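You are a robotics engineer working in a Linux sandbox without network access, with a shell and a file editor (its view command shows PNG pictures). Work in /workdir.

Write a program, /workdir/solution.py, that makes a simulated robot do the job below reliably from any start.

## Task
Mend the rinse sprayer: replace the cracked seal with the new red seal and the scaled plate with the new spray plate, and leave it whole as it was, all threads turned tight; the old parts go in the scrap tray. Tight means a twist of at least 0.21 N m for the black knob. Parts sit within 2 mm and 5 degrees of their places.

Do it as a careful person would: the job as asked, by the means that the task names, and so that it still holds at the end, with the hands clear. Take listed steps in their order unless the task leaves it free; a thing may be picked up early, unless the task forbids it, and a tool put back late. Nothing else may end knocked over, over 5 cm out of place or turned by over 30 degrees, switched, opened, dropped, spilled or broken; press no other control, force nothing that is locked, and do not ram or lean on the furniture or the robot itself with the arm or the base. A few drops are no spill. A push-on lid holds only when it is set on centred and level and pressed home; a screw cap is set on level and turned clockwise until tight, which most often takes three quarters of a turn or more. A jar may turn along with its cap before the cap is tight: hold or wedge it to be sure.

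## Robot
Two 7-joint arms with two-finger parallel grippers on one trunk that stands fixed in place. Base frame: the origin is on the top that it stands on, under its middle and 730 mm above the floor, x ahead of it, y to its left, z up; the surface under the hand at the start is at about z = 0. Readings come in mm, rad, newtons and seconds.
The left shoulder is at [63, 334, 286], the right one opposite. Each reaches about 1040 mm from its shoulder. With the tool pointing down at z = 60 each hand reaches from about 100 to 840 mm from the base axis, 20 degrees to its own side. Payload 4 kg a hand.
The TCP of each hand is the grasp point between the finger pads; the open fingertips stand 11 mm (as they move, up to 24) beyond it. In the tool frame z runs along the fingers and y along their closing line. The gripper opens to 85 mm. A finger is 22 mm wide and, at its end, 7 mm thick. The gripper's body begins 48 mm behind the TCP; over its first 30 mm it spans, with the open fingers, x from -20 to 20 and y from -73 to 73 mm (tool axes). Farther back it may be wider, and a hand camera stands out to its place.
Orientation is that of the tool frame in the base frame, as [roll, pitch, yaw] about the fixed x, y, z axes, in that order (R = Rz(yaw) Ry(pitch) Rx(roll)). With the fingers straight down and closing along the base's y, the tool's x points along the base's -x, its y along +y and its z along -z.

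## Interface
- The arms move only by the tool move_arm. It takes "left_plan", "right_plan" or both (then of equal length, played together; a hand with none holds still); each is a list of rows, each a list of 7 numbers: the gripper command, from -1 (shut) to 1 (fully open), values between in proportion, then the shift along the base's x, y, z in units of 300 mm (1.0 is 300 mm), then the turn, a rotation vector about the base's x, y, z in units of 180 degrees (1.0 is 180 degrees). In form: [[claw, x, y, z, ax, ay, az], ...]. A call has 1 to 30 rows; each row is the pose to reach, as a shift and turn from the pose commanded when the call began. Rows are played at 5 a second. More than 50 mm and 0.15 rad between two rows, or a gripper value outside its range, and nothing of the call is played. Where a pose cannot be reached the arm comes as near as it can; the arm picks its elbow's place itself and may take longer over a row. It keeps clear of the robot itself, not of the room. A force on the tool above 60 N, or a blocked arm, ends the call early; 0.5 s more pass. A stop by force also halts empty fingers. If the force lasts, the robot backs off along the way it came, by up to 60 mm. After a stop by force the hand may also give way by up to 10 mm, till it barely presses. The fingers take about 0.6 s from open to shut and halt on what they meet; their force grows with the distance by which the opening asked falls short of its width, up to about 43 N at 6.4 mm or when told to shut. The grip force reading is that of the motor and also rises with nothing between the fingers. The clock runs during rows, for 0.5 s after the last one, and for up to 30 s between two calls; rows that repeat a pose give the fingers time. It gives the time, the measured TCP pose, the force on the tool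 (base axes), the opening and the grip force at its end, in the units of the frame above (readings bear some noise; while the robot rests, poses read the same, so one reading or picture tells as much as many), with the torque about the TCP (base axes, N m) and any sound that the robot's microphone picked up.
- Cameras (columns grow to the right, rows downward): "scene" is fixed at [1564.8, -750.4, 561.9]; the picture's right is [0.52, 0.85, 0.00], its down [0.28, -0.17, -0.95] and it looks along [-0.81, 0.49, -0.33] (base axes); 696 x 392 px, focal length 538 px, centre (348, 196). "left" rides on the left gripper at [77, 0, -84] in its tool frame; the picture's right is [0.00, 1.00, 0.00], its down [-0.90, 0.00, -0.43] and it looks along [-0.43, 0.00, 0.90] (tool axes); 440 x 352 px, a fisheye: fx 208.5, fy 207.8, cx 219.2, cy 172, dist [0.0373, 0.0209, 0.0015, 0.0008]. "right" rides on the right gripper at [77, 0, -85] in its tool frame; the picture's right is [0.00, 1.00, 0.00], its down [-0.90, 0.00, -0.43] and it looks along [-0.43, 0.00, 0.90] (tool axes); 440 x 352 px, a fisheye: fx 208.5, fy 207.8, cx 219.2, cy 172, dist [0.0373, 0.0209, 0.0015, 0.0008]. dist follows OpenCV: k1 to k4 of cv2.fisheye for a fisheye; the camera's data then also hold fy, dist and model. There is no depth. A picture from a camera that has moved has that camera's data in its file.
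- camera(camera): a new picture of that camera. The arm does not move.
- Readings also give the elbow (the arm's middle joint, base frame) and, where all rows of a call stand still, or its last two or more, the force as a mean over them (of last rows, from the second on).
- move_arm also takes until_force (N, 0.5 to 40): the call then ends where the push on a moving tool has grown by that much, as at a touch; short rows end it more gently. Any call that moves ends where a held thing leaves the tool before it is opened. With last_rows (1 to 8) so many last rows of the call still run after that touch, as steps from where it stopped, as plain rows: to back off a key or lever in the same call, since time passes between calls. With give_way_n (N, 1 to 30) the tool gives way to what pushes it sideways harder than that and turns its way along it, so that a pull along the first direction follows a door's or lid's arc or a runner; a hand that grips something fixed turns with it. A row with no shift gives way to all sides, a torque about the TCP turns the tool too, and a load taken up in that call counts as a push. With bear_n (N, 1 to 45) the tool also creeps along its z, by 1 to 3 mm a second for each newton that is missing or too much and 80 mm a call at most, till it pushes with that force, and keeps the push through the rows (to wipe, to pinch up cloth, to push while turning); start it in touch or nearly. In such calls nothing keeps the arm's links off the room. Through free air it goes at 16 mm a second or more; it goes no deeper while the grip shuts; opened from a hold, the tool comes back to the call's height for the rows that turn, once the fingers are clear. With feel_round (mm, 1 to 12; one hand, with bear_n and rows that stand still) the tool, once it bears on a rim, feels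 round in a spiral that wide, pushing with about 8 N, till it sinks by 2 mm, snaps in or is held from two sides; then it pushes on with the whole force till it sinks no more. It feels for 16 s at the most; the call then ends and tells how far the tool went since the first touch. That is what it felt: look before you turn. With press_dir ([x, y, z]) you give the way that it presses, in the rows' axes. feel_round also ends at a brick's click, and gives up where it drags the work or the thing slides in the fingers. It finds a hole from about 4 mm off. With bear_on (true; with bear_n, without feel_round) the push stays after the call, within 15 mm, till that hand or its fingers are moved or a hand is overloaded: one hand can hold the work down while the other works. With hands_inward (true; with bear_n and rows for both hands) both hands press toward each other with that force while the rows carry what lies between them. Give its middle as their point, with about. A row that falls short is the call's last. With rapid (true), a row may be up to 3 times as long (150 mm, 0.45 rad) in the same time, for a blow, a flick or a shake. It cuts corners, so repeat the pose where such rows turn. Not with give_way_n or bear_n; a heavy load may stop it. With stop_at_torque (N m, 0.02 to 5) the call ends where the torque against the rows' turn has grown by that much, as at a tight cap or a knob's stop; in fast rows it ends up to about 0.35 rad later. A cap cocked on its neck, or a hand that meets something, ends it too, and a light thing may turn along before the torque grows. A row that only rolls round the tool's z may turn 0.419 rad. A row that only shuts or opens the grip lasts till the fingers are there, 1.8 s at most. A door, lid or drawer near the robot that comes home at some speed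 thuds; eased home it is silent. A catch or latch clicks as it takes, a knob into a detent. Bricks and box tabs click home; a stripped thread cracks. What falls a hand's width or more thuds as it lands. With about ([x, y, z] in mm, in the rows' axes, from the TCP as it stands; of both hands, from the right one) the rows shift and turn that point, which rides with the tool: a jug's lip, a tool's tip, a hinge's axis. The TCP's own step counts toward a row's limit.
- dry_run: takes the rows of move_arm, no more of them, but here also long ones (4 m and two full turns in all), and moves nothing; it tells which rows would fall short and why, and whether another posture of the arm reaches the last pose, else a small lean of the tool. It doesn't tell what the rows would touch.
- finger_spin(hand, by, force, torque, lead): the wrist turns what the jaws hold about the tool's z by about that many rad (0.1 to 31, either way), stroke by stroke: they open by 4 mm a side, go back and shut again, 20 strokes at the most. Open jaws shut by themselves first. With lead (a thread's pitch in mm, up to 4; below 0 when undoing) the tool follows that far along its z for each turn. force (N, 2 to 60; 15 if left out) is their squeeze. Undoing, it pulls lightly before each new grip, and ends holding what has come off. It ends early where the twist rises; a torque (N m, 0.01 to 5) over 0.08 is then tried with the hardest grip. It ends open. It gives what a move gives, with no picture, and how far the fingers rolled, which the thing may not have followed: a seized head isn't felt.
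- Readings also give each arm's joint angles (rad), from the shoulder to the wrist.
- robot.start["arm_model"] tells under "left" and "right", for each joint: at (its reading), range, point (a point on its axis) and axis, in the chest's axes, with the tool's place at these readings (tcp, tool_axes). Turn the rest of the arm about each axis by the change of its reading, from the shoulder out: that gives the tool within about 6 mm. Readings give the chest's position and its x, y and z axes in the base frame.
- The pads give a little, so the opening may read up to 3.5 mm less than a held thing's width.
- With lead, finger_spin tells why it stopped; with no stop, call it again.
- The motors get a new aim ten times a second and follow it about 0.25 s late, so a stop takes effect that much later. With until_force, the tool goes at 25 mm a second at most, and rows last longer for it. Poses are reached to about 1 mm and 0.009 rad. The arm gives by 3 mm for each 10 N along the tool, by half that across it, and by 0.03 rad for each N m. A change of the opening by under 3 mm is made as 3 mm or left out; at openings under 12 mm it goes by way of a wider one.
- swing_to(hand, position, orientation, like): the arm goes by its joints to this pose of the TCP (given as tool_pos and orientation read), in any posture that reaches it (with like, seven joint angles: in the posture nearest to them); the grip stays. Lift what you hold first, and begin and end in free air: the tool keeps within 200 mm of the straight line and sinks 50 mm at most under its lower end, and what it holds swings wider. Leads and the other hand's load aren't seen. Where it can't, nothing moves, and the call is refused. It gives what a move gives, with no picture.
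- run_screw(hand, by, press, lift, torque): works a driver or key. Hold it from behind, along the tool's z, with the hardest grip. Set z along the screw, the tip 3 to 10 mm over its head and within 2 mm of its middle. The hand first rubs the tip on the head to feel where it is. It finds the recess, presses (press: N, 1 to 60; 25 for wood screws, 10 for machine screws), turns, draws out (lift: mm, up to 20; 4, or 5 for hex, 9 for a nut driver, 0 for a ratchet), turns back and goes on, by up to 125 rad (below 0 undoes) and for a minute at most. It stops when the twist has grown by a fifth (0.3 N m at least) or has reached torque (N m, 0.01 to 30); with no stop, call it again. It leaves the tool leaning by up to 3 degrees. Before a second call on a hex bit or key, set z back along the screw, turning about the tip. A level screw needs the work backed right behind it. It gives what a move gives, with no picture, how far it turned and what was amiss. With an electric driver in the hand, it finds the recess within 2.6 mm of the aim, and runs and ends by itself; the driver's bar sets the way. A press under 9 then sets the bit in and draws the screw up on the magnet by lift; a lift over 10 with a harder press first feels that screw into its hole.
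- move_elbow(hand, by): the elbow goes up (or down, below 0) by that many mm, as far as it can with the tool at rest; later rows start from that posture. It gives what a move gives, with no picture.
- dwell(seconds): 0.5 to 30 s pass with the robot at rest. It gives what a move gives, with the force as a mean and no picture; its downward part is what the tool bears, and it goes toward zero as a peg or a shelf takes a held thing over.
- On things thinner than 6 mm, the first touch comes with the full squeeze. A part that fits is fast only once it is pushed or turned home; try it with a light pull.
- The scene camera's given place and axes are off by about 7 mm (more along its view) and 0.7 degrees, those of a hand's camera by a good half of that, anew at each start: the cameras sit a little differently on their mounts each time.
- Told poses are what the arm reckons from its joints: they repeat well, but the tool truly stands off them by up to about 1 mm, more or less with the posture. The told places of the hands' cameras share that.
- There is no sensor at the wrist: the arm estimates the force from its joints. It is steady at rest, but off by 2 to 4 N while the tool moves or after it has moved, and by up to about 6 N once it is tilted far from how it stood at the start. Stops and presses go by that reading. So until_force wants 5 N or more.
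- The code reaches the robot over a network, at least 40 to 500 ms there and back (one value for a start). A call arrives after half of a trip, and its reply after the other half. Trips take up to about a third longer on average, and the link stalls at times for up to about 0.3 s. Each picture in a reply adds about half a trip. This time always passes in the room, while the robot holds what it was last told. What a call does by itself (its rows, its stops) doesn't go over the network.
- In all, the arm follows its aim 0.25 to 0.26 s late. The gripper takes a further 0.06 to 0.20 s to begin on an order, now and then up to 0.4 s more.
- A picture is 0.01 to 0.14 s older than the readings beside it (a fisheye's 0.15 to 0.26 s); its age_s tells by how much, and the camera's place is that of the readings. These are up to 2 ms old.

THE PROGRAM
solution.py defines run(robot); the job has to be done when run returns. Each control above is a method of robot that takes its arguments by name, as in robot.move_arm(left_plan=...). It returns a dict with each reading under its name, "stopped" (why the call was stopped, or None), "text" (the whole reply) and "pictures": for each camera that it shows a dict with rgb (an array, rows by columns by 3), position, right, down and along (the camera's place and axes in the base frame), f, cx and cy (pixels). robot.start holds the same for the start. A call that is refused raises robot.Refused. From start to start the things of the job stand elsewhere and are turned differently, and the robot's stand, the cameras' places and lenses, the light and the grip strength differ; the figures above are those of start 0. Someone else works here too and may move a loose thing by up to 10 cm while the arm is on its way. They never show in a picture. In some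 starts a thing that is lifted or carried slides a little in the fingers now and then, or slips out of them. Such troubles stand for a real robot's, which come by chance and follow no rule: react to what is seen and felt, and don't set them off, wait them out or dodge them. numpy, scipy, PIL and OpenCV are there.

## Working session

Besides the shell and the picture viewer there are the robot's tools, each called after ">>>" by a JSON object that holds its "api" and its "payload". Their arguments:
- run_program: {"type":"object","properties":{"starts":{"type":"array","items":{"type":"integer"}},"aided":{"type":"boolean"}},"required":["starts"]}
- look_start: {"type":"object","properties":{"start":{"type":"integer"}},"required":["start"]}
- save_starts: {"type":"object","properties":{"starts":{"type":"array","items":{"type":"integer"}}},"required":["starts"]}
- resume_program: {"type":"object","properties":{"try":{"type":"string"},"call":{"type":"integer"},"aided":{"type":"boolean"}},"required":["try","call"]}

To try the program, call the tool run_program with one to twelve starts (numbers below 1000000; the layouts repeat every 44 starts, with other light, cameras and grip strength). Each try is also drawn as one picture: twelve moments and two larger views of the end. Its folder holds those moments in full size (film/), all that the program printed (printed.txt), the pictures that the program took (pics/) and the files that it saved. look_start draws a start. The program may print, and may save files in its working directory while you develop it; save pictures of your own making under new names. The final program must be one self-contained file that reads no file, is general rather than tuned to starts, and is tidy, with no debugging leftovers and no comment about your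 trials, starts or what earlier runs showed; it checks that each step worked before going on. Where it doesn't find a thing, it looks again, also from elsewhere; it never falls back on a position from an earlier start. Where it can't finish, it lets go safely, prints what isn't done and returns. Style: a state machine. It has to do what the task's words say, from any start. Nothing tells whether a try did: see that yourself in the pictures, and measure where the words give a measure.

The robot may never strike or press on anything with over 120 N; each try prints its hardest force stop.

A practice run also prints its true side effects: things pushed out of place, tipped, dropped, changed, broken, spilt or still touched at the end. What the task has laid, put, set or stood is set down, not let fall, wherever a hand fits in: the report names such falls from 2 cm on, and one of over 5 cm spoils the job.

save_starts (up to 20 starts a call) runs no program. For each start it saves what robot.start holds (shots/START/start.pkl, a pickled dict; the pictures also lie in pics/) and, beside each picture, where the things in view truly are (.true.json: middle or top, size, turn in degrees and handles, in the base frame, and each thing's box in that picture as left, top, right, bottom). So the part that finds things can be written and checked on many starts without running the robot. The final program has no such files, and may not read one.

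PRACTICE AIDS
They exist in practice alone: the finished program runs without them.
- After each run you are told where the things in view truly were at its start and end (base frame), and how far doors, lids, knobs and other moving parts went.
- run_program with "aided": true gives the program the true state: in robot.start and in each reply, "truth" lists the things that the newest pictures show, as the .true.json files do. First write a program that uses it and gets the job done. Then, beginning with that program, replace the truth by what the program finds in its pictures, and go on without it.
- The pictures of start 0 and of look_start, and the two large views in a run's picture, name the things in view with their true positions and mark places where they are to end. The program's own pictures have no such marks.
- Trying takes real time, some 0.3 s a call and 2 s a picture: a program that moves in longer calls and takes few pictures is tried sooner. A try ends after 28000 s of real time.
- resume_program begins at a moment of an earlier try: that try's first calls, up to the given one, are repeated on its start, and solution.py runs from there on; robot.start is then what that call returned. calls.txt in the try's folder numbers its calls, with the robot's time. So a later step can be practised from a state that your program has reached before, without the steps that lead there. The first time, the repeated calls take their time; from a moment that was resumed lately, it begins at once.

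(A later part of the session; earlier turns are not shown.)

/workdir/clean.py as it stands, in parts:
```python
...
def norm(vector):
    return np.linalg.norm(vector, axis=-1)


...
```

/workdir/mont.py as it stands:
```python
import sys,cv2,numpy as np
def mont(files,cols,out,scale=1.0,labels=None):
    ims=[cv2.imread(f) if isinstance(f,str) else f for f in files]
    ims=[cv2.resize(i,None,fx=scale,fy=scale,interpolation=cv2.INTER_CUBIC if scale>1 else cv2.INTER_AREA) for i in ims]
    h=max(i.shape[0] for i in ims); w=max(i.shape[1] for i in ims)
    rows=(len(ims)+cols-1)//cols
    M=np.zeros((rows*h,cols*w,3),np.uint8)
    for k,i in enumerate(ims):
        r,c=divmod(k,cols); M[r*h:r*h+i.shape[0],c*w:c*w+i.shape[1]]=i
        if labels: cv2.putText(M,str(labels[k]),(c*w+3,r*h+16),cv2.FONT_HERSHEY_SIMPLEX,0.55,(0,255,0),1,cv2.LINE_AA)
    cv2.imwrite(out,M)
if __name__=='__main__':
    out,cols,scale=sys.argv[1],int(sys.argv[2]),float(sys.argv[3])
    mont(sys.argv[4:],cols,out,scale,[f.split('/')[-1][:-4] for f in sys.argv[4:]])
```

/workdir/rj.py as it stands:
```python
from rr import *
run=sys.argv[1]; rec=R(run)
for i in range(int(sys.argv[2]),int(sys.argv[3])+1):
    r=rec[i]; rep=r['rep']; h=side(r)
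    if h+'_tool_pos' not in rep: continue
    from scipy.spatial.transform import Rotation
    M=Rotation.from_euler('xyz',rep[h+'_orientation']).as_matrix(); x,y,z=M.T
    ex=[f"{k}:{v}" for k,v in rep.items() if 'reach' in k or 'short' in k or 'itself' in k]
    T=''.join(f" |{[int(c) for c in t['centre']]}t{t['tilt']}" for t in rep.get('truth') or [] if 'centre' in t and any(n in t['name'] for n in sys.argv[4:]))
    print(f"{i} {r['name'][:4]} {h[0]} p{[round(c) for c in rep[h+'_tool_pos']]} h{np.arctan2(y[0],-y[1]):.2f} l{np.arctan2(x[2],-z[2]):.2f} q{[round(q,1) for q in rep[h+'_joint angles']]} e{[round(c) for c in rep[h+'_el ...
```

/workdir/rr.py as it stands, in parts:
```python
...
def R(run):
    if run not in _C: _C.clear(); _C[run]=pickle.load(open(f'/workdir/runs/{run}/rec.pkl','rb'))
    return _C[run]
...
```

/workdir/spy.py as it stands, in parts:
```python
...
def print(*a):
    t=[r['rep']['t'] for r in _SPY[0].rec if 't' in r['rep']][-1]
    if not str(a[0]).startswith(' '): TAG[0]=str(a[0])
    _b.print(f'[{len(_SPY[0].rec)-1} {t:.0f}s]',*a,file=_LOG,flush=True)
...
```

>>> {"api": "run_program", "payload": {"starts": [176,177,179,181,183,185,186,187,192,200,205,208], "aided": true}}

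```text
start 176: the program ran to its end; ended at 1459 s after 621 calls; force stops 0; side effects: none; picture: runs/018_start176/film.png
truly, at the start (base frame, mm): rinse sprayer middle [655.0, -242.0, 85.0], turned -11.0 degrees; red seal middle [854.0, -109.0, 13.0], turned 71.0 degrees; spray plate middle [688.0, -120.0, 14.0], turned -89.0 degrees; blue guard ring middle [655.0, -242.0, 141.0], turned -11.0 degrees; black knob middle [655.0, -242.0, 152.0], turned -11.0 degrees; cracked seal middle [655.0, -242.0, 118.0], turned -11.0 degrees; scaled plate middle [655.0, -242.0, 129.0], turned -11.0 degrees; scrap tray top [310.0, -200.0, 12.0], turned 0.0 degrees; sprayer leaflet middle [576.0, 146.0, 133.0], turned 16.0 degrees; yellow prep board middle [610.0, -200.0, 4.0], turned 0.0 degrees; scrap tray middle [310.0, -200.0, 21.0], turned 0.0 degrees
truly, at the end (base frame, mm): rinse sprayer middle [655.0, -242.0, 85.0], turned -11.0 degrees; red seal middle [854.0, -109.0, 13.0], turned 71.0 degrees; spray plate middle [647.0, -104.0, 14.0], turned -30.0 degrees; blue guard ring middle [479.0, -297.0, 14.0], turned -130.0 degrees; black knob middle [527.0, -104.0, 20.0], turned -150.0 degrees; cracked seal middle [655.0, -242.0, 118.0], turned -11.0 degrees; scaled plate middle [323.0, -174.0, 18.0], turned -34.0 degrees; scrap tray top [310.0, -200.0, 12.0], turned 0.0 degrees; yellow prep board middle [610.0, -200.0, 4.0], turned 0.0 degrees; sprayer leaflet middle [576.0, 146.0, 133.0], turned 16.0 degrees; scrap tray middle [310.0, -200.0, 21.0], turned 0.0 degrees
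[621 1459s]  ABORT time

start 177: the program ran to its end; ended at 1470 s after 667 calls; force stops 0; side effects: spray knob on the floor; spray seal is still touched; picture: runs/018_start177/film.png
truly, at the start (base frame, mm): rinse sprayer middle [630.0, 267.0, 85.0], turned -148.0 degrees; red seal middle [588.0, 109.0, 13.0], turned -179.0 degrees; spray plate middle [429.0, 148.0, 14.0], turned 47.0 degrees; blue guard ring middle [630.0, 267.0, 141.0], turned -148.0 degrees; black knob middle [630.0, 267.0, 152.0], turned -148.0 degrees; cracked seal middle [630.0, 267.0, 118.0], turned -148.0 degrees; scaled plate middle [630.0, 267.0, 129.0], turned -148.0 degrees; scrap tray top [890.0, 200.0, 12.0], turned -180.0 degrees; sprayer leaflet middle [525.0, -133.0, 133.0], turned 171.0 degrees
truly, at the end (base frame, mm): rinse sprayer middle [630.0, 267.0, 85.0], turned -148.0 degrees; red seal middle [587.0, 109.0, 186.0], turned -179.0 degrees; spray plate middle [481.0, 156.0, 14.0], turned 88.0 degrees; blue guard ring middle [432.0, 276.0, 14.0], turned 37.0 degrees; cracked seal middle [919.0, 206.0, 17.0], turned -146.0 degrees; scaled plate middle [852.0, 189.0, 18.0], turned -51.0 degrees; scrap tray top [890.0, 200.0, 12.0], turned 180.0 degrees; yellow prep board middle [590.0, 200.0, 4.0], turned -180.0 degrees; sprayer leaflet middle [525.0, -133.0, 133.0], turned 171.0 degrees; scrap tray middle [890.0, 200.0, 21.0], turned 180.0 degrees
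[667 1470s]  ABORT time

start 179: the program ran to its end; ended at 1458 s after 598 calls; force stops 0; side effects: spray plate is still touched; picture: runs/018_start179/film.png
truly, at the start (base frame, mm): rinse sprayer middle [519.0, 54.0, 85.0], turned 27.0 degrees; red seal middle [715.0, 94.0, 13.0], turned -7.0 degrees; spray plate middle [440.0, 185.0, 14.0], turned -26.0 degrees; blue guard ring middle [519.0, 54.0, 141.0], turned 27.0 degrees; black knob middle [519.0, 54.0, 152.0], turned 27.0 degrees; cracked seal middle [519.0, 54.0, 118.0], turned 27.0 degrees; scaled plate middle [519.0, 54.0, 129.0], turned 27.0 degrees; scrap tray top [301.0, -113.0, 12.0], turned 45.0 degrees; sprayer leaflet middle [284.0, 298.0, 133.0], turned 44.0 degrees; scrap tray middle [301.0, -113.0, 21.0], turned 45.0 degrees
truly, at the end (base frame, mm): rinse sprayer middle [519.0, 54.0, 85.0], turned 27.0 degrees; red seal middle [715.0, 94.0, 13.0], turned -7.0 degrees; spray plate middle [378.0, 42.0, 188.0], turned -173.0 degrees; blue guard ring middle [614.0, 490.0, 6.0], turned 7.0 degrees; black knob middle [634.0, 201.0, 21.0], turned -17.0 degrees; cracked seal middle [519.0, 55.0, 118.0], turned 27.0 degrees; scaled plate middle [260.0, -121.0, 18.0], turned 82.0 degrees; scrap tray top [302.0, -114.0, 12.0], turned 45.0 degrees; yellow prep board middle [515.0, 98.0, 4.0], turned 45.0 degrees; scrap tray middle [302.0, -114.0, 21.0], turned 45.0 degrees; sprayer leaflet middle [284.0, 298.0, 133.0], turned 44.0 degrees; teal prep board middle [453.0, 127.0, -226.0], turned 45.0 degrees
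[598 1458s]  ABORT time

start 181: the program ran to its end; ended at 1488 s after 591 calls; force stops 0; side effects: spray guard is still touched; picture: runs/018_start181/film.png
truly, at the start (base frame, mm): rinse sprayer middle [447.0, -2.0, 85.0], turned 94.0 degrees; red seal middle [654.0, 140.0, 13.0], turned -142.0 degrees; spray plate middle [413.0, 132.0, 14.0], turned 51.0 degrees; blue guard ring middle [447.0, -2.0, 141.0], turned 94.0 degrees; black knob middle [447.0, -2.0, 152.0], turned 94.0 degrees; cracked seal middle [447.0, -2.0, 118.0], turned 94.0 degrees; scaled plate middle [447.0, -2.0, 129.0], turned 94.0 degrees; scrap tray top [500.0, -290.0, 12.0], turned 90.0 degrees; scrap tray middle [500.0, -290.0, 21.0], turned 90.0 degrees; sprayer leaflet middle [182.0, 15.0, 133.0], turned 93.0 degrees; yellow prep board middle [500.0, 10.0, 4.0], turned 90.0 degrees
truly, at the end (base frame, mm): rinse sprayer middle [447.0, -3.0, 85.0], turned 94.0 degrees; red seal middle [654.0, 140.0, 13.0], turned -142.0 degrees; spray plate middle [435.0, 177.0, 14.0], turned -150.0 degrees; blue guard ring middle [404.0, 106.0, 210.0], turned 54.0 degrees; black knob middle [291.0, 247.0, 13.0], turned 83.0 degrees; cracked seal middle [447.0, -3.0, 118.0], turned 94.0 degrees; scaled plate middle [524.0, -302.0, 18.0], turned 136.0 degrees; scrap tray top [500.0, -290.0, 12.0], turned 90.0 degrees; yellow prep board middle [500.0, 10.0, 4.0], turned 90.0 degrees; sprayer leaflet middle [182.0, 15.0, 133.0], turned 93.0 degrees
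truly, parts that move: brown carton back bottom flap turns from 90 (shut) to 0 (open) degrees: 0 at the start, 0 to 0 on the way, 0 at the end; brown carton right bottom flap turns from 90 (shut) to 0 (open) degrees: -0 at the start, -0 to -0 on the way, -0 at the end; brown carton left bottom flap turns from 90 (shut) to 0 (open) degrees: 0 at the start, 0 to 0 on the way, 0 at the end; brown carton front bottom flap turns from 90 (shut) to 0 (open) degrees: 0 at the start, 0 to 0 on the way, 0 at the end
[591 1488s]  ABORT time

start 183: the program ran to its end; ended at 1460 s after 603 calls; force stops 0; side effects: none; picture: runs/018_start183/film.png
truly, at the start (base frame, mm): rinse sprayer middle [443.0, -41.0, 85.0], turned 62.0 degrees; red seal middle [586.0, -69.0, 13.0], turned -115.0 degrees; spray plate middle [439.0, 112.0, 14.0], turned -48.0 degrees; blue guard ring middle [443.0, -41.0, 141.0], turned 62.0 degrees; black knob middle [443.0, -41.0, 152.0], turned 62.0 degrees; cracked seal middle [443.0, -41.0, 118.0], turned 62.0 degrees; scaled plate middle [443.0, -41.0, 129.0], turned 62.0 degrees; scrap tray top [492.0, -380.0, 12.0], turned 90.0 degrees; sprayer leaflet middle [180.0, -22.0, 133.0], turned 90.0 degrees; scrap tray middle [492.0, -380.0, 21.0], turned 90.0 degrees; yellow prep board middle [494.0, -80.0, 4.0], turned 90.0 degrees
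truly, at the end (base frame, mm): rinse sprayer middle [443.0, -41.0, 85.0], turned 62.0 degrees; red seal middle [586.0, -69.0, 13.0], turned -115.0 degrees; spray plate middle [473.0, 139.0, 14.0], turned 11.0 degrees; blue guard ring middle [401.0, -197.0, 14.0], turned 118.0 degrees; black knob middle [569.0, 67.0, 21.0], turned 45.0 degrees; cracked seal middle [443.0, -41.0, 118.0], turned 63.0 degrees; scaled plate middle [516.0, -368.0, 18.0], turned -141.0 degrees; scrap tray top [492.0, -380.0, 12.0], turned 90.0 degrees; yellow prep board middle [494.0, -80.0, 4.0], turned 90.0 degrees; scrap tray middle [492.0, -380.0, 21.0], turned 90.0 degrees; sprayer leaflet middle [180.0, -22.0, 133.0], turned 90.0 degrees
[603 1460s]  ABORT time

start 185: the program ran to its end; ended at 1477 s after 539 calls; force stops 0; side effects: spray knob is still touched; picture: runs/018_start185/film.png
truly, at the start (base frame, mm): rinse sprayer middle [486.0, 173.0, 85.0], turned 71.0 degrees; red seal middle [634.0, 274.0, 13.0], turned -2.0 degrees; spray plate middle [570.0, 369.0, 14.0], turned 53.0 degrees; blue guard ring middle [486.0, 173.0, 141.0], turned 71.0 degrees; black knob middle [486.0, 173.0, 152.0], turned 71.0 degrees; cracked seal middle [486.0, 173.0, 118.0], turned 71.0 degrees; scaled plate middle [486.0, 173.0, 129.0], turned 71.0 degrees; scrap tray top [489.0, -173.0, 12.0], turned 90.0 degrees; sprayer leaflet middle [202.0, 45.0, 133.0], turned 90.0 degrees; yellow prep board middle [490.0, 127.0, 4.0], turned 90.0 degrees; scrap tray middle [489.0, -173.0, 21.0], turned 90.0 degrees
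truly, at the end (base frame, mm): rinse sprayer middle [486.0, 173.0, 85.0], turned 71.0 degrees; red seal middle [634.0, 274.0, 13.0], turned -2.0 degrees; spray plate middle [533.0, 338.0, 14.0], turned 1.0 degrees; blue guard ring middle [509.0, 572.0, 14.0], turned -160.0 degrees; black knob middle [523.0, 425.0, 214.0], turned 37.0 degrees; cracked seal middle [486.0, 173.0, 118.0], turned 71.0 degrees; scaled plate middle [513.0, -185.0, 18.0], turned -90.0 degrees; scrap tray top [489.0, -173.0, 12.0], turned 90.0 degrees; yellow prep board middle [490.0, 127.0, 4.0], turned 90.0 degrees
truly, parts that move: brown carton back bottom flap turns from 90 (shut) to 0 (open) degrees: 0 at the start, 0 to 0 on the way, 0 at the end; brown carton front bottom flap turns from 90 (shut) to 0 (open) degrees: 0 at the start, 0 to 0 on the way, 0 at the end; brown carton left bottom flap turns from 90 (shut) to 0 (open) degrees: 0 at the start, 0 to 0 on the way, 0 at the end
[539 1477s]  ABORT time

start 186: the program ran to its end; ended at 1477 s after 599 calls; force stops 0; side effects: spray guard on the floor; spray plate is still touched; picture: runs/018_start186/film.png
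truly, at the start (base frame, mm): rinse sprayer middle [570.0, 240.0, 85.0], turned -153.0 degrees; red seal middle [392.0, 97.0, 13.0], turned -46.0 degrees; spray plate middle [401.0, 277.0, 14.0], turned 41.0 degrees; blue guard ring middle [570.0, 240.0, 141.0], turned -153.0 degrees; black knob middle [570.0, 240.0, 152.0], turned -153.0 degrees; cracked seal middle [570.0, 240.0, 118.0], turned -153.0 degrees; scaled plate middle [570.0, 240.0, 129.0], turned -153.0 degrees; scrap tray top [890.0, 200.0, 12.0], turned -180.0 degrees; sprayer leaflet middle [534.0, -138.0, 133.0], turned -173.0 degrees; yellow prep board middle [590.0, 200.0, 4.0], turned -180.0 degrees
truly, at the end (base frame, mm): rinse sprayer middle [570.0, 240.0, 85.0], turned -153.0 degrees; red seal middle [392.0, 97.0, 13.0], turned -46.0 degrees; spray plate middle [518.0, 288.0, 214.0], turned 32.0 degrees; black knob middle [613.0, 104.0, 21.0], turned -6.0 degrees; cracked seal middle [570.0, 240.0, 118.0], turned -153.0 degrees; scaled plate middle [845.0, 183.0, 18.0], turned -118.0 degrees; scrap tray top [890.0, 200.0, 12.0], turned -180.0 degrees; yellow prep board middle [590.0, 200.0, 4.0], turned -180.0 degrees; scrap tray middle [890.0, 200.0, 21.0], turned -180.0 degrees; sprayer leaflet middle [534.0, -138.0, 133.0], turned -173.0 degrees; brown carton back bottom flap middle [515.0, 229.0, -210.0], turned to 0.0 degrees (shut 90.0, open 0.0)
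truly, parts that move: brown carton back bottom flap turns from 90 (shut) to 0 (open) degrees: 0 at the start, 0 to 0 on the way, 0 at the end; brown carton right bottom flap turns from 90 (shut) to 0 (open) degrees: -0 at the start, -0 to -0 on the way, -0 at the end; brown carton front bottom flap turns from 90 (shut) to 0 (open) degrees: 0 at the start, 0 to 0 on the way, 0 at the end; brown carton left bottom flap turns from 90 (shut) to 0 (open) degrees: 0 at the start, 0 to 0 on the way, 0 at the end
[599 1477s]  ABORT time

start 187: the program ran to its end; ended at 1458 s after 571 calls; force stops 0; side effects: none; picture: runs/018_start187/film.png
truly, at the start (base frame, mm): rinse sprayer middle [494.0, -88.0, 85.0], turned 111.0 degrees; red seal middle [617.0, 241.0, 13.0], turned -123.0 degrees; spray plate middle [438.0, 49.0, 14.0], turned -162.0 degrees; blue guard ring middle [494.0, -88.0, 141.0], turned 111.0 degrees; black knob middle [494.0, -88.0, 152.0], turned 111.0 degrees; cracked seal middle [494.0, -88.0, 118.0], turned 111.0 degrees; scaled plate middle [494.0, -88.0, 129.0], turned 111.0 degrees; scrap tray top [500.0, -290.0, 12.0], turned 90.0 degrees; scrap tray middle [500.0, -290.0, 21.0], turned 90.0 degrees; sprayer leaflet middle [184.0, 34.0, 133.0], turned 93.0 degrees; yellow prep board middle [500.0, 10.0, 4.0], turned 90.0 degrees
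truly, at the end (base frame, mm): rinse sprayer middle [494.0, -88.0, 85.0], turned 111.0 degrees; red seal middle [617.0, 241.0, 13.0], turned -123.0 degrees; spray plate middle [413.0, 107.0, 33.0], turned -120.0 degrees; blue guard ring middle [496.0, 163.0, 14.0], turned -66.0 degrees; black knob middle [595.0, 20.0, 21.0], turned 166.0 degrees; cracked seal middle [494.0, -88.0, 118.0], turned 111.0 degrees; scaled plate middle [519.0, -328.0, 18.0], turned 32.0 degrees; scrap tray top [496.0, -316.0, 12.0], turned 89.0 degrees; scrap tray middle [496.0, -316.0, 21.0], turned 89.0 degrees; yellow prep board middle [500.0, 10.0, 4.0], turned 90.0 degrees
[571 1457s]  ABORT too many troubles

start 192: the program ran to its end; ended at 1482 s after 531 calls; force stops 0; side effects: spray knob is still touched; picture: runs/018_start192/film.png
truly, at the start (base frame, mm): rinse sprayer middle [659.0, 173.0, 85.0], turned 147.0 degrees; red seal middle [309.0, 146.0, 13.0], turned -99.0 degrees; spray plate middle [434.0, 134.0, 14.0], turned 115.0 degrees; blue guard ring middle [659.0, 173.0, 141.0], turned 147.0 degrees; black knob middle [659.0, 173.0, 152.0], turned 147.0 degrees; cracked seal middle [659.0, 173.0, 118.0], turned 147.0 degrees; scaled plate middle [659.0, 173.0, 129.0], turned 147.0 degrees; scrap tray top [883.0, 192.0, 12.0], turned 180.0 degrees; sprayer leaflet middle [556.0, -138.0, 133.0], turned -176.0 degrees; yellow prep board middle [583.0, 194.0, 4.0], turned 180.0 degrees
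truly, at the end (base frame, mm): rinse sprayer middle [659.0, 173.0, 85.0], turned 147.0 degrees; red seal middle [309.0, 146.0, 13.0], turned -99.0 degrees; spray plate middle [487.0, 104.0, 14.0], turned -178.0 degrees; blue guard ring middle [416.0, 273.0, 14.0], turned 125.0 degrees; black knob middle [418.0, 334.0, 215.0], turned 97.0 degrees; cracked seal middle [659.0, 173.0, 118.0], turned 147.0 degrees; scaled plate middle [843.0, 209.0, 18.0], turned 136.0 degrees; scrap tray top [884.0, 191.0, 12.0], turned 179.0 degrees; yellow prep board middle [583.0, 194.0, 4.0], turned 180.0 degrees
truly, parts that move: brown carton front bottom flap turns from 90 (shut) to 0 (open) degrees: 0 at the start, 0 to 0 on the way, 0 at the end; brown carton left bottom flap turns from 90 (shut) to 0 (open) degrees: 0 at the start, 0 to 0 on the way, 0 at the end
[531 1482s]  ABORT time

start 200: the program ran to its end; ended at 1465 s after 785 calls; force stops 0; side effects: spray guard on the floor; spray plate old was dropped, not set down; picture: runs/018_start200/film.png
truly, at the start (base frame, mm): rinse sprayer middle [598.0, -157.0, 85.0], turned 3.0 degrees; red seal middle [824.0, -251.0, 13.0], turned 36.0 degrees; spray plate middle [772.0, -349.0, 14.0], turned -160.0 degrees; blue guard ring middle [598.0, -157.0, 141.0], turned 3.0 degrees; black knob middle [598.0, -157.0, 152.0], turned 3.0 degrees; cracked seal middle [598.0, -157.0, 118.0], turned 3.0 degrees; scaled plate middle [598.0, -157.0, 129.0], turned 3.0 degrees; scrap tray top [333.0, -197.0, 12.0], turned 0.0 degrees; sprayer leaflet middle [609.0, 138.0, 133.0], turned 13.0 degrees
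truly, at the end (base frame, mm): rinse sprayer middle [598.0, -157.0, 85.0], turned 3.0 degrees; red seal middle [824.0, -251.0, 13.0], turned 36.0 degrees; spray plate middle [441.0, -96.0, 14.0], turned -35.0 degrees; blue guard ring middle [1688.0, -1434.0, -700.0], turned -69.0 degrees; black knob middle [608.0, -289.0, 21.0], turned 163.0 degrees; cracked seal middle [598.0, -157.0, 118.0], turned 3.0 degrees; scaled plate middle [305.0, -172.0, 37.0], turned -137.0 degrees; scrap tray top [316.0, -214.0, 12.0], turned 14.0 degrees; yellow prep board middle [633.0, -197.0, 4.0], turned 0.0 degrees; scrap tray middle [316.0, -214.0, 21.0], turned 14.0 degrees; brown carton left bottom flap middle [480.0, -225.0, -213.0], turned to 0.0 degrees (shut 90.0, open 0.0); brown carton front bottom flap middle [515.0, -229.0, -220.0], turned to 0.0 degrees (shut 90.0, open 0.0); brown carton back bottom flap middle [685.0, -229.0, -210.0], turned to 0.0 degrees (shut 90.0, open 0.0); sprayer leaflet middle [609.0, 138.0, 133.0], turned 13.0 degrees
truly, parts that move: brown carton left bottom flap turns from 90 (shut) to 0 (open) degrees: 0 at the start, 0 to 0 on the way, 0 at the end; brown carton front bottom flap turns from 90 (shut) to 0 (open) degrees: 0 at the start, 0 to 0 on the way, 0 at the end; brown carton back bottom flap turns from 90 (shut) to 0 (open) degrees: 0 at the start, 0 to 0 on the way, 0 at the end; brown carton right bottom flap turns from 90 (shut) to 0 (open) degrees: -0 at the start, -0 to -0 on the way, -0 at the end
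[785 1465s]  ABORT too many troubles

start 205: the program ran to its end; ended at 1476 s after 606 calls; force stops 0; side effects: spray knob is still touched; picture: runs/018_start205/film.png
truly, at the start (base frame, mm): rinse sprayer middle [428.0, 73.0, 85.0], turned 50.0 degrees; red seal middle [583.0, 103.0, 13.0], turned -127.0 degrees; spray plate middle [500.0, 240.0, 14.0], turned 59.0 degrees; blue guard ring middle [428.0, 73.0, 141.0], turned 50.0 degrees; black knob middle [428.0, 73.0, 152.0], turned 50.0 degrees; cracked seal middle [428.0, 73.0, 118.0], turned 50.0 degrees; scaled plate middle [428.0, 73.0, 129.0], turned 50.0 degrees; scrap tray top [282.0, -133.0, 12.0], turned 45.0 degrees; sprayer leaflet middle [233.0, 263.0, 133.0], turned 43.0 degrees; scrap tray middle [282.0, -133.0, 21.0], turned 45.0 degrees
truly, at the end (base frame, mm): rinse sprayer middle [428.0, 73.0, 85.0], turned 50.0 degrees; red seal middle [583.0, 103.0, 13.0], turned -127.0 degrees; spray plate middle [457.0, -96.0, 14.0], turned -85.0 degrees; blue guard ring middle [526.0, 210.0, 14.0], turned -59.0 degrees; black knob middle [498.0, -64.0, 212.0], turned -100.0 degrees; cracked seal middle [428.0, 73.0, 118.0], turned 50.0 degrees; scaled plate middle [428.0, 73.0, 129.0], turned 50.0 degrees; scrap tray top [282.0, -133.0, 12.0], turned 45.0 degrees; yellow prep board middle [495.0, 78.0, 4.0], turned 45.0 degrees; scrap tray middle [282.0, -133.0, 21.0], turned 45.0 degrees; sprayer leaflet middle [233.0, 263.0, 133.0], turned 43.0 degrees
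truly, parts that move: brown carton left wall turns from 90 (shut) to 0 (open) degrees: 2 at the start, 2 to 2 on the way, 2 at the end; brown carton back wall turns from 90 (shut) to 0 (open) degrees: 178 at the start, 178 to 178 on the way, 178 at the end; brown carton left bottom flap turns from 90 (shut) to 0 (open) degrees: 0 at the start, 0 to 0 on the way, 0 at the end; brown carton front bottom flap turns from 90 (shut) to 0 (open) degrees: 0 at the start, 0 to 0 on the way, 0 at the end; brown carton back bottom flap turns from 90 (shut) to 0 (open) degrees: 0 at the start, 0 to 0 on the way, 0 at the end; brown carton right bottom flap turns from 90 (shut) to 0 (open) degrees: -0 at the start, -0 to -0 on the way, -0 at the end
[606 1476s]  ABORT time

start 208: the program ran to its end; ended at 1455 s after 532 calls; force stops 0; side effects: spray knob is still touched; picture: runs/018_start208/film.png
truly, at the start (base frame, mm): rinse sprayer middle [449.0, 35.0, 85.0], turned 15.0 degrees; red seal middle [716.0, 152.0, 13.0], turned -56.0 degrees; spray plate middle [585.0, 124.0, 14.0], turned -108.0 degrees; blue guard ring middle [449.0, 35.0, 141.0], turned 15.0 degrees; black knob middle [449.0, 35.0, 152.0], turned 15.0 degrees; cracked seal middle [449.0, 35.0, 118.0], turned 15.0 degrees; scaled plate middle [449.0, 35.0, 129.0], turned 15.0 degrees; scrap tray top [283.0, -127.0, 12.0], turned 45.0 degrees; sprayer leaflet middle [239.0, 261.0, 133.0], turned 50.0 degrees; yellow prep board middle [496.0, 85.0, 4.0], turned 45.0 degrees; scrap tray middle [283.0, -127.0, 21.0], turned 45.0 degrees
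truly, at the end (base frame, mm): rinse sprayer middle [449.0, 35.0, 85.0], turned 15.0 degrees; red seal middle [716.0, 152.0, 13.0], turned -56.0 degrees; spray plate middle [561.0, 212.0, 14.0], turned -22.0 degrees; blue guard ring middle [459.0, 179.0, 14.0], turned 115.0 degrees; black knob middle [509.0, -69.0, 212.0], turned 149.0 degrees; cracked seal middle [449.0, 36.0, 118.0], turned 15.0 degrees; scaled plate middle [309.0, -134.0, 18.0], turned 46.0 degrees; scrap tray top [283.0, -127.0, 12.0], turned 45.0 degrees; yellow prep board middle [496.0, 85.0, 4.0], turned 45.0 degrees; scrap tray middle [283.0, -127.0, 21.0], turned 45.0 degrees; sprayer leaflet middle [242.0, 260.0, 133.0], turned 49.0 degrees
[532 1454s]  ABORT time
```

```bash
cd /workdir; python3 dr.py 018 | cut -c1-260
```

```text
176@593 spra foot [547,-132,27] t33: S E598 F A  ABORT time => unfinished
   ok: spra foot t180/17, ring stud t0/7, knob any t0/4, scal tray t180/4, ring any t0/4, knob foot t180/10
177@355 knob any [775,361,22] t90: S E360 F A!slip S E387!NOFIT S E403!SHORT E409!SHORT E415!SHORT E421!SHORT E427!SHORT E433!SHORT E439!SHORT E445!SHORT E451!SHORT => BAD [250, 780, -716] tilt 90
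   ok: spra any t0/10, ring foot t0/7, knob any t0/4, scal tray t161/4, spra any t0/4, (497 slip), (524 RESULT ok spray plate n=8 [455), ring any t19/7, crac tray t0/4
179@176 knob foot [616,94,21] t180: S E183 F A!slip S E217 F A!slip S E249 F A E282 F A!slip S => BAD [634, 201, 21] tilt 0
179@428 ring any [657,468,38] t90: S E443!NOFIT S E463 F!ROOM E471 D E486 F!ROOM E494 D E509 F!ROOM E517!NOFIT S!NOTFOUND S => BAD [614, 490, 6] tilt 0
179@569 spra any [378,41,14] t0: S E576 F  ABORT time => unfinished
   ok: spra any t0/7, ring any t0/4, scal tray t29/4
181@212 knob foot [291,247,13] t59: S E235 F!ROOM E243 D!ROOM E251 F!ROOM E261 D!ROOM E269 F!ROOM E279!NOFIT S E309!NOFIT S!NOTFOUND S!NOTFOUND => BAD [291, 247, 13] tilt 59
181@568 ring stud [404,106,14] t180: S E577 F  ABORT time => unfinished
   ok: ring stud t154/11, spra any t0/4, scal tray t180/4, spra any t0/7
183@555 ring stud [449,42,30] t143: S E562 F A E587  ABORT time => unfinished
   ok: spra any t26/7, knob any t180/10, ring any t0/7, scal tray t180/4, knob foot t149/14
185@313 ring foot [549,277,14] t180: S E320 F A E341 F A!STOPPED A!STOPPED A!slip S E390 F A!STOPPED A!slip S E445!NOFIT => BAD [509, 572, 14] tilt 0
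185@518 knob any [522,426,21] t180: S E525 F  ABORT time => unfinished
   ok: (54 slip), spra any t0/4, (148 slip), (175 RESULT ok spray plate n=8 [489), (178 slip), (205 RESULT ok spray plate n=12 [53), knob any t0/7, scal tray t180/4
186@109 ring stud [2112,1711,-700] t91: S E128!NOFIT S!NOTFOUND S E168!NOFIT S!NOTFOUND S!NOTFOUND S E216!SHORT E222!SHORT E228!SHORT E234!SHORT E240!SHORT E246!SHORT E252!SHORT E258!SHORT => BAD [2108, 1715, -700] tilt 81
186@577 spra foot [518,288,27] t33: S E582 F  ABORT time => unfinished
   ok: (56 slip), spra foot t0/7, knob foot t90/7, scal tray t0/4, knob any t180/10
187@464 spra foot [599,-78,14] t180: S E469 F A E504!NOFIT S E524!NOFIT S E554 F!NOCLOSE  ABORT too many troubles => unfinished
   ok: ring stud t159/14, spra foot t0/10, knob any t90/7, scal tray t180/4
192@512 knob any [419,334,21] t180: S E517 F  ABORT time => unfinished
   ok: ring foot t180/17, knob foot t180/13, spra foot t34/7, scal tray t180/4
200@355 ring any [1376,-675,-699] t64: S E372!NOFIT S!NOTFOUND S E412!NOFIT S!NOTFOUND S!NOTFOUND S!NOTFOUND S!NOTFOUND S!NOTFOUND S!NOTFOUND S!NOTFOUND S!NOTFOUND S E566!NOFIT S!NOTFOUND => BAD [1688, -1434, -700] tilt 90
200@602 scal tray [305,-172,37] t90: S!NOTFOUND S!NOTFOUND S E647!NOFIT S!NOTFOUND S!NOTFOUND S E693!NOFIT S!NOTFOUND S!NOTFOUND S!NOTFOUND S!NOTFOUND S E777!NOFIT  ABORT too many troubles => unfinished
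   ok: spra any t39/17, knob foot t90/10
205@492 knob any [517,149,21] t180: S E499 F A E530 F A!slip S E559 F A!slip S E590 F  ABORT time => unfinished
   ok: (91 slip), (154 slip), (187 slip), (220 slip), (239 slip), (326 slip), spra any t0/4, ring any t20/7
208@478 knob any [578,82,21] t180: S E483 F A E516 F  ABORT time => unfinished
   ok: spra foot t23/7, ring any t180/10, knob any t180/10, scal tray t45/7
```

```bash
cd /workdir && python3 dr.py 018 all | grep -E '^(176@[0-9]{2} |192@[0-9]{2} |200@[0-9]{2} |187@[0-9]{2} |183.*t149|192.*knob foot)' | cut -c1-200; python3 rj.py 018_start177 403 406 | cut -c1-250; python3 rj.py 018_start186 216 219 | cut -c1-250; echo; python3 rj.py 018_start185 352 364 ring | cut -c1-230; cat > t_mv.py <<'E'
from rr import *
import glob
for f in sorted(glob.glob(f'runs/{sys.argv[1]}_*/rec.pkl')):
    run=f.split('/')[1]; K={}
    for i,r in enumerate(R(run)):
        for t in r['rep'].get('truth') or []:
            if 'centre' in t and t['name'] in('scrap tray','sprayer leaflet','rinse sprayer'):
                c=np.array(t['centre'])
                if t['name'] in K and np.linalg.norm(c-K[t['name']])>2.5: print(run,i,r['tag'],t['name'],K[t['name']],c); K[t['name']]=c
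                K.setdefault(t['name'],c)
E
python3 t_mv.py 018
```

```text
176@78 spra foot [802,-226,14] t180: S E83 F A E112 F A E153 F!NOCLOSE E172!NOFIT S E188 F A E225 F T => ok
183@408 knob foot [443,113,26] t149: S E417 F A!slip S E449 F A E480 F A E511 F T => ok
187@91 ring stud [497,10,24] t159: S E96 F A E123 F A!slip S E161 F A E193 F T => ok
192@75 ring foot [717,256,14] t180: S E80 F A E103 F!slip S E133 F A!slip S E163 F A E195 F T => ok
192@241 knob foot [610,186,37] t180: S E246 F A E275 F A E307 F A E339 F T => ok
200@95 spra any [647,-310,29] t39: S E102 F!NOCLOSE E120!NOFIT S E135 F!NOCLOSE E150!NOFIT S E162!NOFIT S E176 F A E199 F T => ok
404 move l p[118,251,236] h-0.86 l0.01 q[1.1,-0.5,0.1,2.4,0.0,1.2,-0.2] e[-32,506,657] w44  left hand out of reach,approached as far as the arm can:row 5 (row 5: the arm would meet the robot's body; sh
405 move l p[118,251,236] h-0.86 l0.00 q[1.1,-0.5,0.1,2.4,0.0,1.2,-0.2] e[-31,504,658] w44  left hand out of reach,approached as far as the arm can:row 1 (row 1: the arm would meet the robot's body; sh
406 move l p[118,251,236] h-0.86 l0.00 q[1.1,-0.5,0.1,2.4,0.0,1.2,-0.2] e[-31,504,658] w44  left hand out of reach,approached as far as the arm can:row 1 (row 1: the arm would meet the robot's body; sh
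217 move l p[117,247,236] h-0.88 l0.01 q[0.9,-0.5,-0.0,2.4,-0.0,1.2,-0.1] e[-52,489,659] w14  left hand out of reach,approached as far as the arm can:row 5 (row 5: the arm would meet the robot's body; sh
218 move l p[118,247,236] h-0.88 l0.00 q[0.9,-0.5,-0.0,2.4,-0.0,1.2,-0.1] e[-51,488,660] w14  left hand out of reach,approached as far as the arm can:row 1 (row 1: the arm would meet the robot's body; sh
219 move l p[118,247,236] h-0.88 l0.00 q[0.9,-0.5,-0.0,2.4,-0.0,1.2,-0.1] e[-51,488,660] w14  left hand out of reach,approached as far as the arm can:row 1 (row 1: the arm would meet the robot's body; sh

352 move l p[416,24,205] h-0.71 l-0.01 q[0.6,0.5,-0.1,1.6,0.1,1.1,-0.0] e[219,219,659] w0 |[415,24,14]t180  
353 move l p[415,24,74] h-0.71 l0.00 q[0.7,0.7,-0.1,1.7,0.1,0.7,-0.0] e[267,175,618] w0 |[415,24,14]t180  
354 move l p[415,24,44] h-0.71 l0.00 q[0.7,0.7,-0.1,1.8,0.1,0.7,-0.1] e[281,162,602] w0 |[415,24,14]t180 30 (left hand): the force on the tool changed by as much as was asked; the comma 
355 move l p[415,24,79] h-0.71 l0.00 q[0.7,0.7,-0.1,1.7,0.1,0.7,-0.1] e[265,177,620] w0 |[415,24,14]t180  
356 move l p[415,24,205] h-0.71 l0.00 q[0.7,0.5,-0.1,1.6,0.0,1.1,-0.0] e[214,217,661] w0 |[415,24,14]t180  
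357 move l p[420,21,205] h-0.55 l-0.62 q[0.6,1.0,-0.0,0.8,-0.0,2.0,-0.1] e[340,125,525] w72 |[415,24,14]t180  
358 move l p[420,21,69] h-0.56 l-0.62 q[0.7,1.1,-0.0,1.0,-0.0,1.7,-0.1] e[364,106,472] w72 |[415,24,14]t180  
359 move l p[421,21,34] h-0.56 l-0.62 q[0.7,1.2,-0.0,1.0,-0.0,1.6,-0.1] e[371,100,452] w72 |[415,24,14]t180  
360 move l p[422,20,36] h-0.56 l-0.62 q[0.7,1.2,-0.0,1.0,-0.0,1.6,-0.1] e[371,100,453] w46 |[415,24,14]t180  
361 move l p[420,21,69] h-0.56 l-0.62 q[0.6,1.1,-0.0,1.0,-0.0,1.7,-0.1] e[364,106,472] w46 |[414,25,47]t180  
362 move l p[420,21,230] h-0.56 l-0.62 q[0.6,1.0,-0.1,0.8,-0.0,2.0,-0.1] e[337,128,530] w46 |[414,25,209]t179  
363 move l p[355,76,230] h-0.71 l0.00 q[0.6,0.3,-0.1,1.8,0.0,1.1,-0.0] e[157,267,690] w46 |[360,71,208]t145  
018_start185 368 set aside: blue guard ring sprayer leaflet [202.  45. 133.] [199.  45. 133.]
018_start185 378 set aside: blue guard ring sprayer leaflet [199.  45. 133.] [190.  47. 133.]
018_start185 417 set aside: blue guard ring sprayer leaflet [190.  47. 133.] [181.  47. 133.]
018_start185 418 set aside: blue guard ring sprayer leaflet [181.  47. 133.] [178.  46. 133.]
018_start185 428 set aside: blue guard ring sprayer leaflet [178.  46. 133.] [172.  44. 134.]
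018_start185 432 set aside: blue guard ring sprayer leaflet [172.  44. 134.] [167.  45. 133.]
018_start187 568 fetch: spray plate scrap tray [ 500. -290.   21.] [ 496. -316.   21.]
018_start200 117 fetch: spray plate scrap tray [ 333. -197.   21.] [ 313. -213.   20.]
018_start200 118 fetch: spray plate scrap tray [ 313. -213.   20.] [ 316. -214.   21.]
018_start208 239 set aside: blue guard ring sprayer leaflet [239. 261. 133.] [242. 260. 133.]
```

```bash
cd /workdir && ls && wc -l src/*.py && cat mk.sh && cat src/p1_head.py
```

```text
__pycache__
an1.py
an2.py
an3.py
an4.py
base.py
cases.pkl
clean.py
col.pkl
crops.py
dr.py
e1.py
e2.py
e3.py
exp1.py
exp2.py
exp3.py
exp4.py
h_drop.py
lay.py
lg.sh
lg2.sh
mk.sh
mont.py
mounts.pkl
names.py
nl.pkl
nl.py
old
pics
rc.py
replay.py
rj.py
rr.py
runs
sh.py
shots
slips.py
solution.py
spy.py
src
start0
sub.py
t_a.py
t_ax.py
t_b.py
t_c.py
t_c2.py
t_cal.py
t_circ.py
t_col.py
t_col2.py
t_d.py
t_ex.py
t_find.py
t_fl.py
t_fp.py
t_lie.py
t_mv.py
t_nl.py
t_plan.py
t_q.py
t_q2.py
t_rr.py
t_show.py
t_sp.py
t_ti.py
t_y.py
tr.sh
un.py
v
vis0.py
  152 src/p1_head.py
  292 src/p2_view.py
  141 src/p3_bench.py
  321 src/p4_arm.py
  494 src/p5_job.py
 1400 total
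#!/bin/bash
cd /workdir; cat src/p[1-5]*.py > clean.py; if [ "$1" = final ]; then cp clean.py solution.py; else cat clean.py $@ spy.py > solution.py; fi
python3 -c "import ast;ast.parse(open('solution.py').read())"; python3 -m pyflakes clean.py 2>/dev/null; wc -l clean.py; awk 'length>120{print "long",FNR}' clean.py
"""Mends the rinse sprayer.

The knob is unscrewed, the guard ring, the scaled plate and the cracked seal are lifted off the stud,
the old parts are set in the scrap tray, and the new seal, the new plate, the ring and the knob go on
again. Everything is found in pictures just before it is touched, and every step is checked by
picture, grip or touch. Lengths are in mm and angles in rad, in the base frame.
"""
from collections import namedtuple
from dataclasses import dataclass, replace
from enum import Enum
from itertools import product

import cv2
import numpy as np
from scipy.ndimage import black_tophat, map_coordinates
from scipy.optimize import least_squares
from scipy.spatial.transform import Rotation

UP = np.array([0.0, 0.0, 1.0])
QUARTER = np.pi / 2


class Trouble(Exception):
    """A step did not work."""


def unit(angle):
    return np.stack([np.cos(angle), np.sin(angle)], -1)


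def bearing(vector):
    return np.arctan2(vector[..., 1], vector[..., 0])


def wrap(angle, period=2 * np.pi):
    return (angle + period / 2) % period - period / 2


def norm(vector):
    return np.linalg.norm(vector, axis=-1)


def at_height(xy, z):
    xy = np.asarray(xy, float)
    return np.concatenate([xy, np.broadcast_to(z, xy.shape[:-1])[..., None]], -1)


def grid(centre, half, step):
    """A square of places round a centre; x runs along the columns."""
    span = step * np.arange(-np.ceil(half / step), np.ceil(half / step) + 1)
    return np.stack(np.meshgrid(centre[0] + span, centre[1] + span), -1)


@dataclass
class Box:
    """A rectangle that lies level."""
    centre: np.ndarray
    yaw: float
    size: tuple

    @property
    def axes(self):
        return unit(np.array([self.yaw, self.yaw + QUARTER]))

    def local(self, xy):
        return (xy - self.centre) @ self.axes.T

    def world(self, xy):
        return self.centre + np.asarray(xy) @ self.axes

    def outside(self, xy):
        """Distance from the outline, negative within it."""
        over = np.abs(self.local(xy)) - np.array(self.size) / 2
        return norm(np.maximum(over, 0)) + np.minimum(over.max(-1), 0)


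# ---------------------------------------------------------------- the things

BOARD_SIZE, BOARD_TOP, BOARD_RGB = (920, 350), 8, (185, 160, 75)
TRAY_SIZE, TRAY_FLOOR, TRAY_RIM = (170, 130), 12, 33
FOOT_SIZE, FOOT_TOP = (150, 120), 22
STUD_TOP = 161
PITCH = 1.25        # of the knob's thread
THREAD = 7.5        # how far the knob travels on it
TIGHT = 0.35        # N m; well over the 0.21 asked, as the arm only estimates the twist
RING_LEAD = 0.024   # how far the ring is turned back as the fingers let it go and the knob comes tight
ANY = (-9, 9)       # a colour range


@dataclass(frozen=True)
class Grip:
    """How the fingers take a part."""
    tips: float       # height of the fingertips over its underside
    opening: float    # of the fingers as they come
    squeeze: float    # the opening asked to hold it
    release: float    # the opening that lets it go
    width: tuple      # range of the opening read while it is held
    aside: float = 0  # of its middle from the TCP, along the closing line


@dataclass(frozen=True)
class Part:
    """A round part."""
    name: str
    radius: float
    height: float
    seat: float      # height of its underside on the sprayer
    face: tuple      # radii between which its colour shows from above
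    colour: tuple    # ranges of red over green, green over blue and brightness
    grip: Grip
    hub: float = 0   # height that a finger meets at its axis, where only that tells its two sides apart
    neck: float = 0  # height of a narrower foot

    @property
    def middle(self):
        """The height of the middle of its widest stretch."""
        return (self.neck + self.height) / 2

    @property
    def drums(self):
        """Radius, bottom and top of the cylinders whose outlines show: head and neck, or body and upper face."""
        if self.neck:
            return (self.radius, self.neck, self.height), (0.6 * self.radius, 0, self.neck)
        return (self.radius, 0, self.height), (self.radius, self.height, self.height)

    def depth(self, tilt):
        """How far its lowest point lies under its middle at a tilt."""
        return np.max([(self.middle - z) * np.cos(tilt) + radius * np.abs(np.sin(tilt))
                       for radius, *ends in self.drums for z in ends], 0)

    def looks(self, colour):
        low, high = np.transpose(self.colour)
        return np.all((low < colour) & (colour < high), -1)


PLATE_GRIP = Grip(tips=2, opening=64, squeeze=0, release=58, width=(48, 55))
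RING_ACROSS = Grip(tips=2, opening=72, squeeze=44, release=66, width=(43, 62))  # for any way that the ring lies

KNOB = Part("black knob", 13.3, 25, 140, (0.5, 3), ((-0.08, 0.08), (-0.17, 0.15), (-1, 0.8)),
            Grip(tips=12, opening=44, squeeze=0, release=44, width=(24, 31)), neck=10)
RING = Part("blue guard ring", 29.3, 12, 135, (24.5, 28), ((-1, -0.02), (-1, -0.13), (-1, 0.95)),
            Grip(tips=5.5, opening=17, squeeze=0, release=13.5, width=(5, 11.5), aside=25.1), hub=5)
OLD_PLATE = Part("scaled plate", 26, 12, 123, (19, 24), ((-1, 0.08), (0.015, 0.18), (0.6, 9)), PLATE_GRIP)
OLD_SEAL = Part("cracked seal", 26, 10, 113, (19, 24), ((0.055, 0.2), (-1, 0.15), (-1, 0.62)),
                Grip(tips=1.5, opening=64, squeeze=30, release=58, width=(31.2, 55)))
NEW_SEAL = Part("red seal", 26, 10, 113, (19, 24), ((0.2, 1), ANY, ANY),
                Grip(tips=1.5, opening=64, squeeze=44, release=58, width=(42, 55)))
NEW_PLATE = Part("spray plate", 26, 12, 123, (19, 24), ((-0.2, 0.055), (-1, 0.035), ANY), PLATE_GRIP, hub=12)

# How a loose part lies: the tilt of its axis, and the direction that its top leans to unless it lies flat.
Lie = namedtuple("Lie", "tilt towards")
UPRIGHT, UPSIDE_DOWN = Lie(0.0, None), Lie(np.pi, None)
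```

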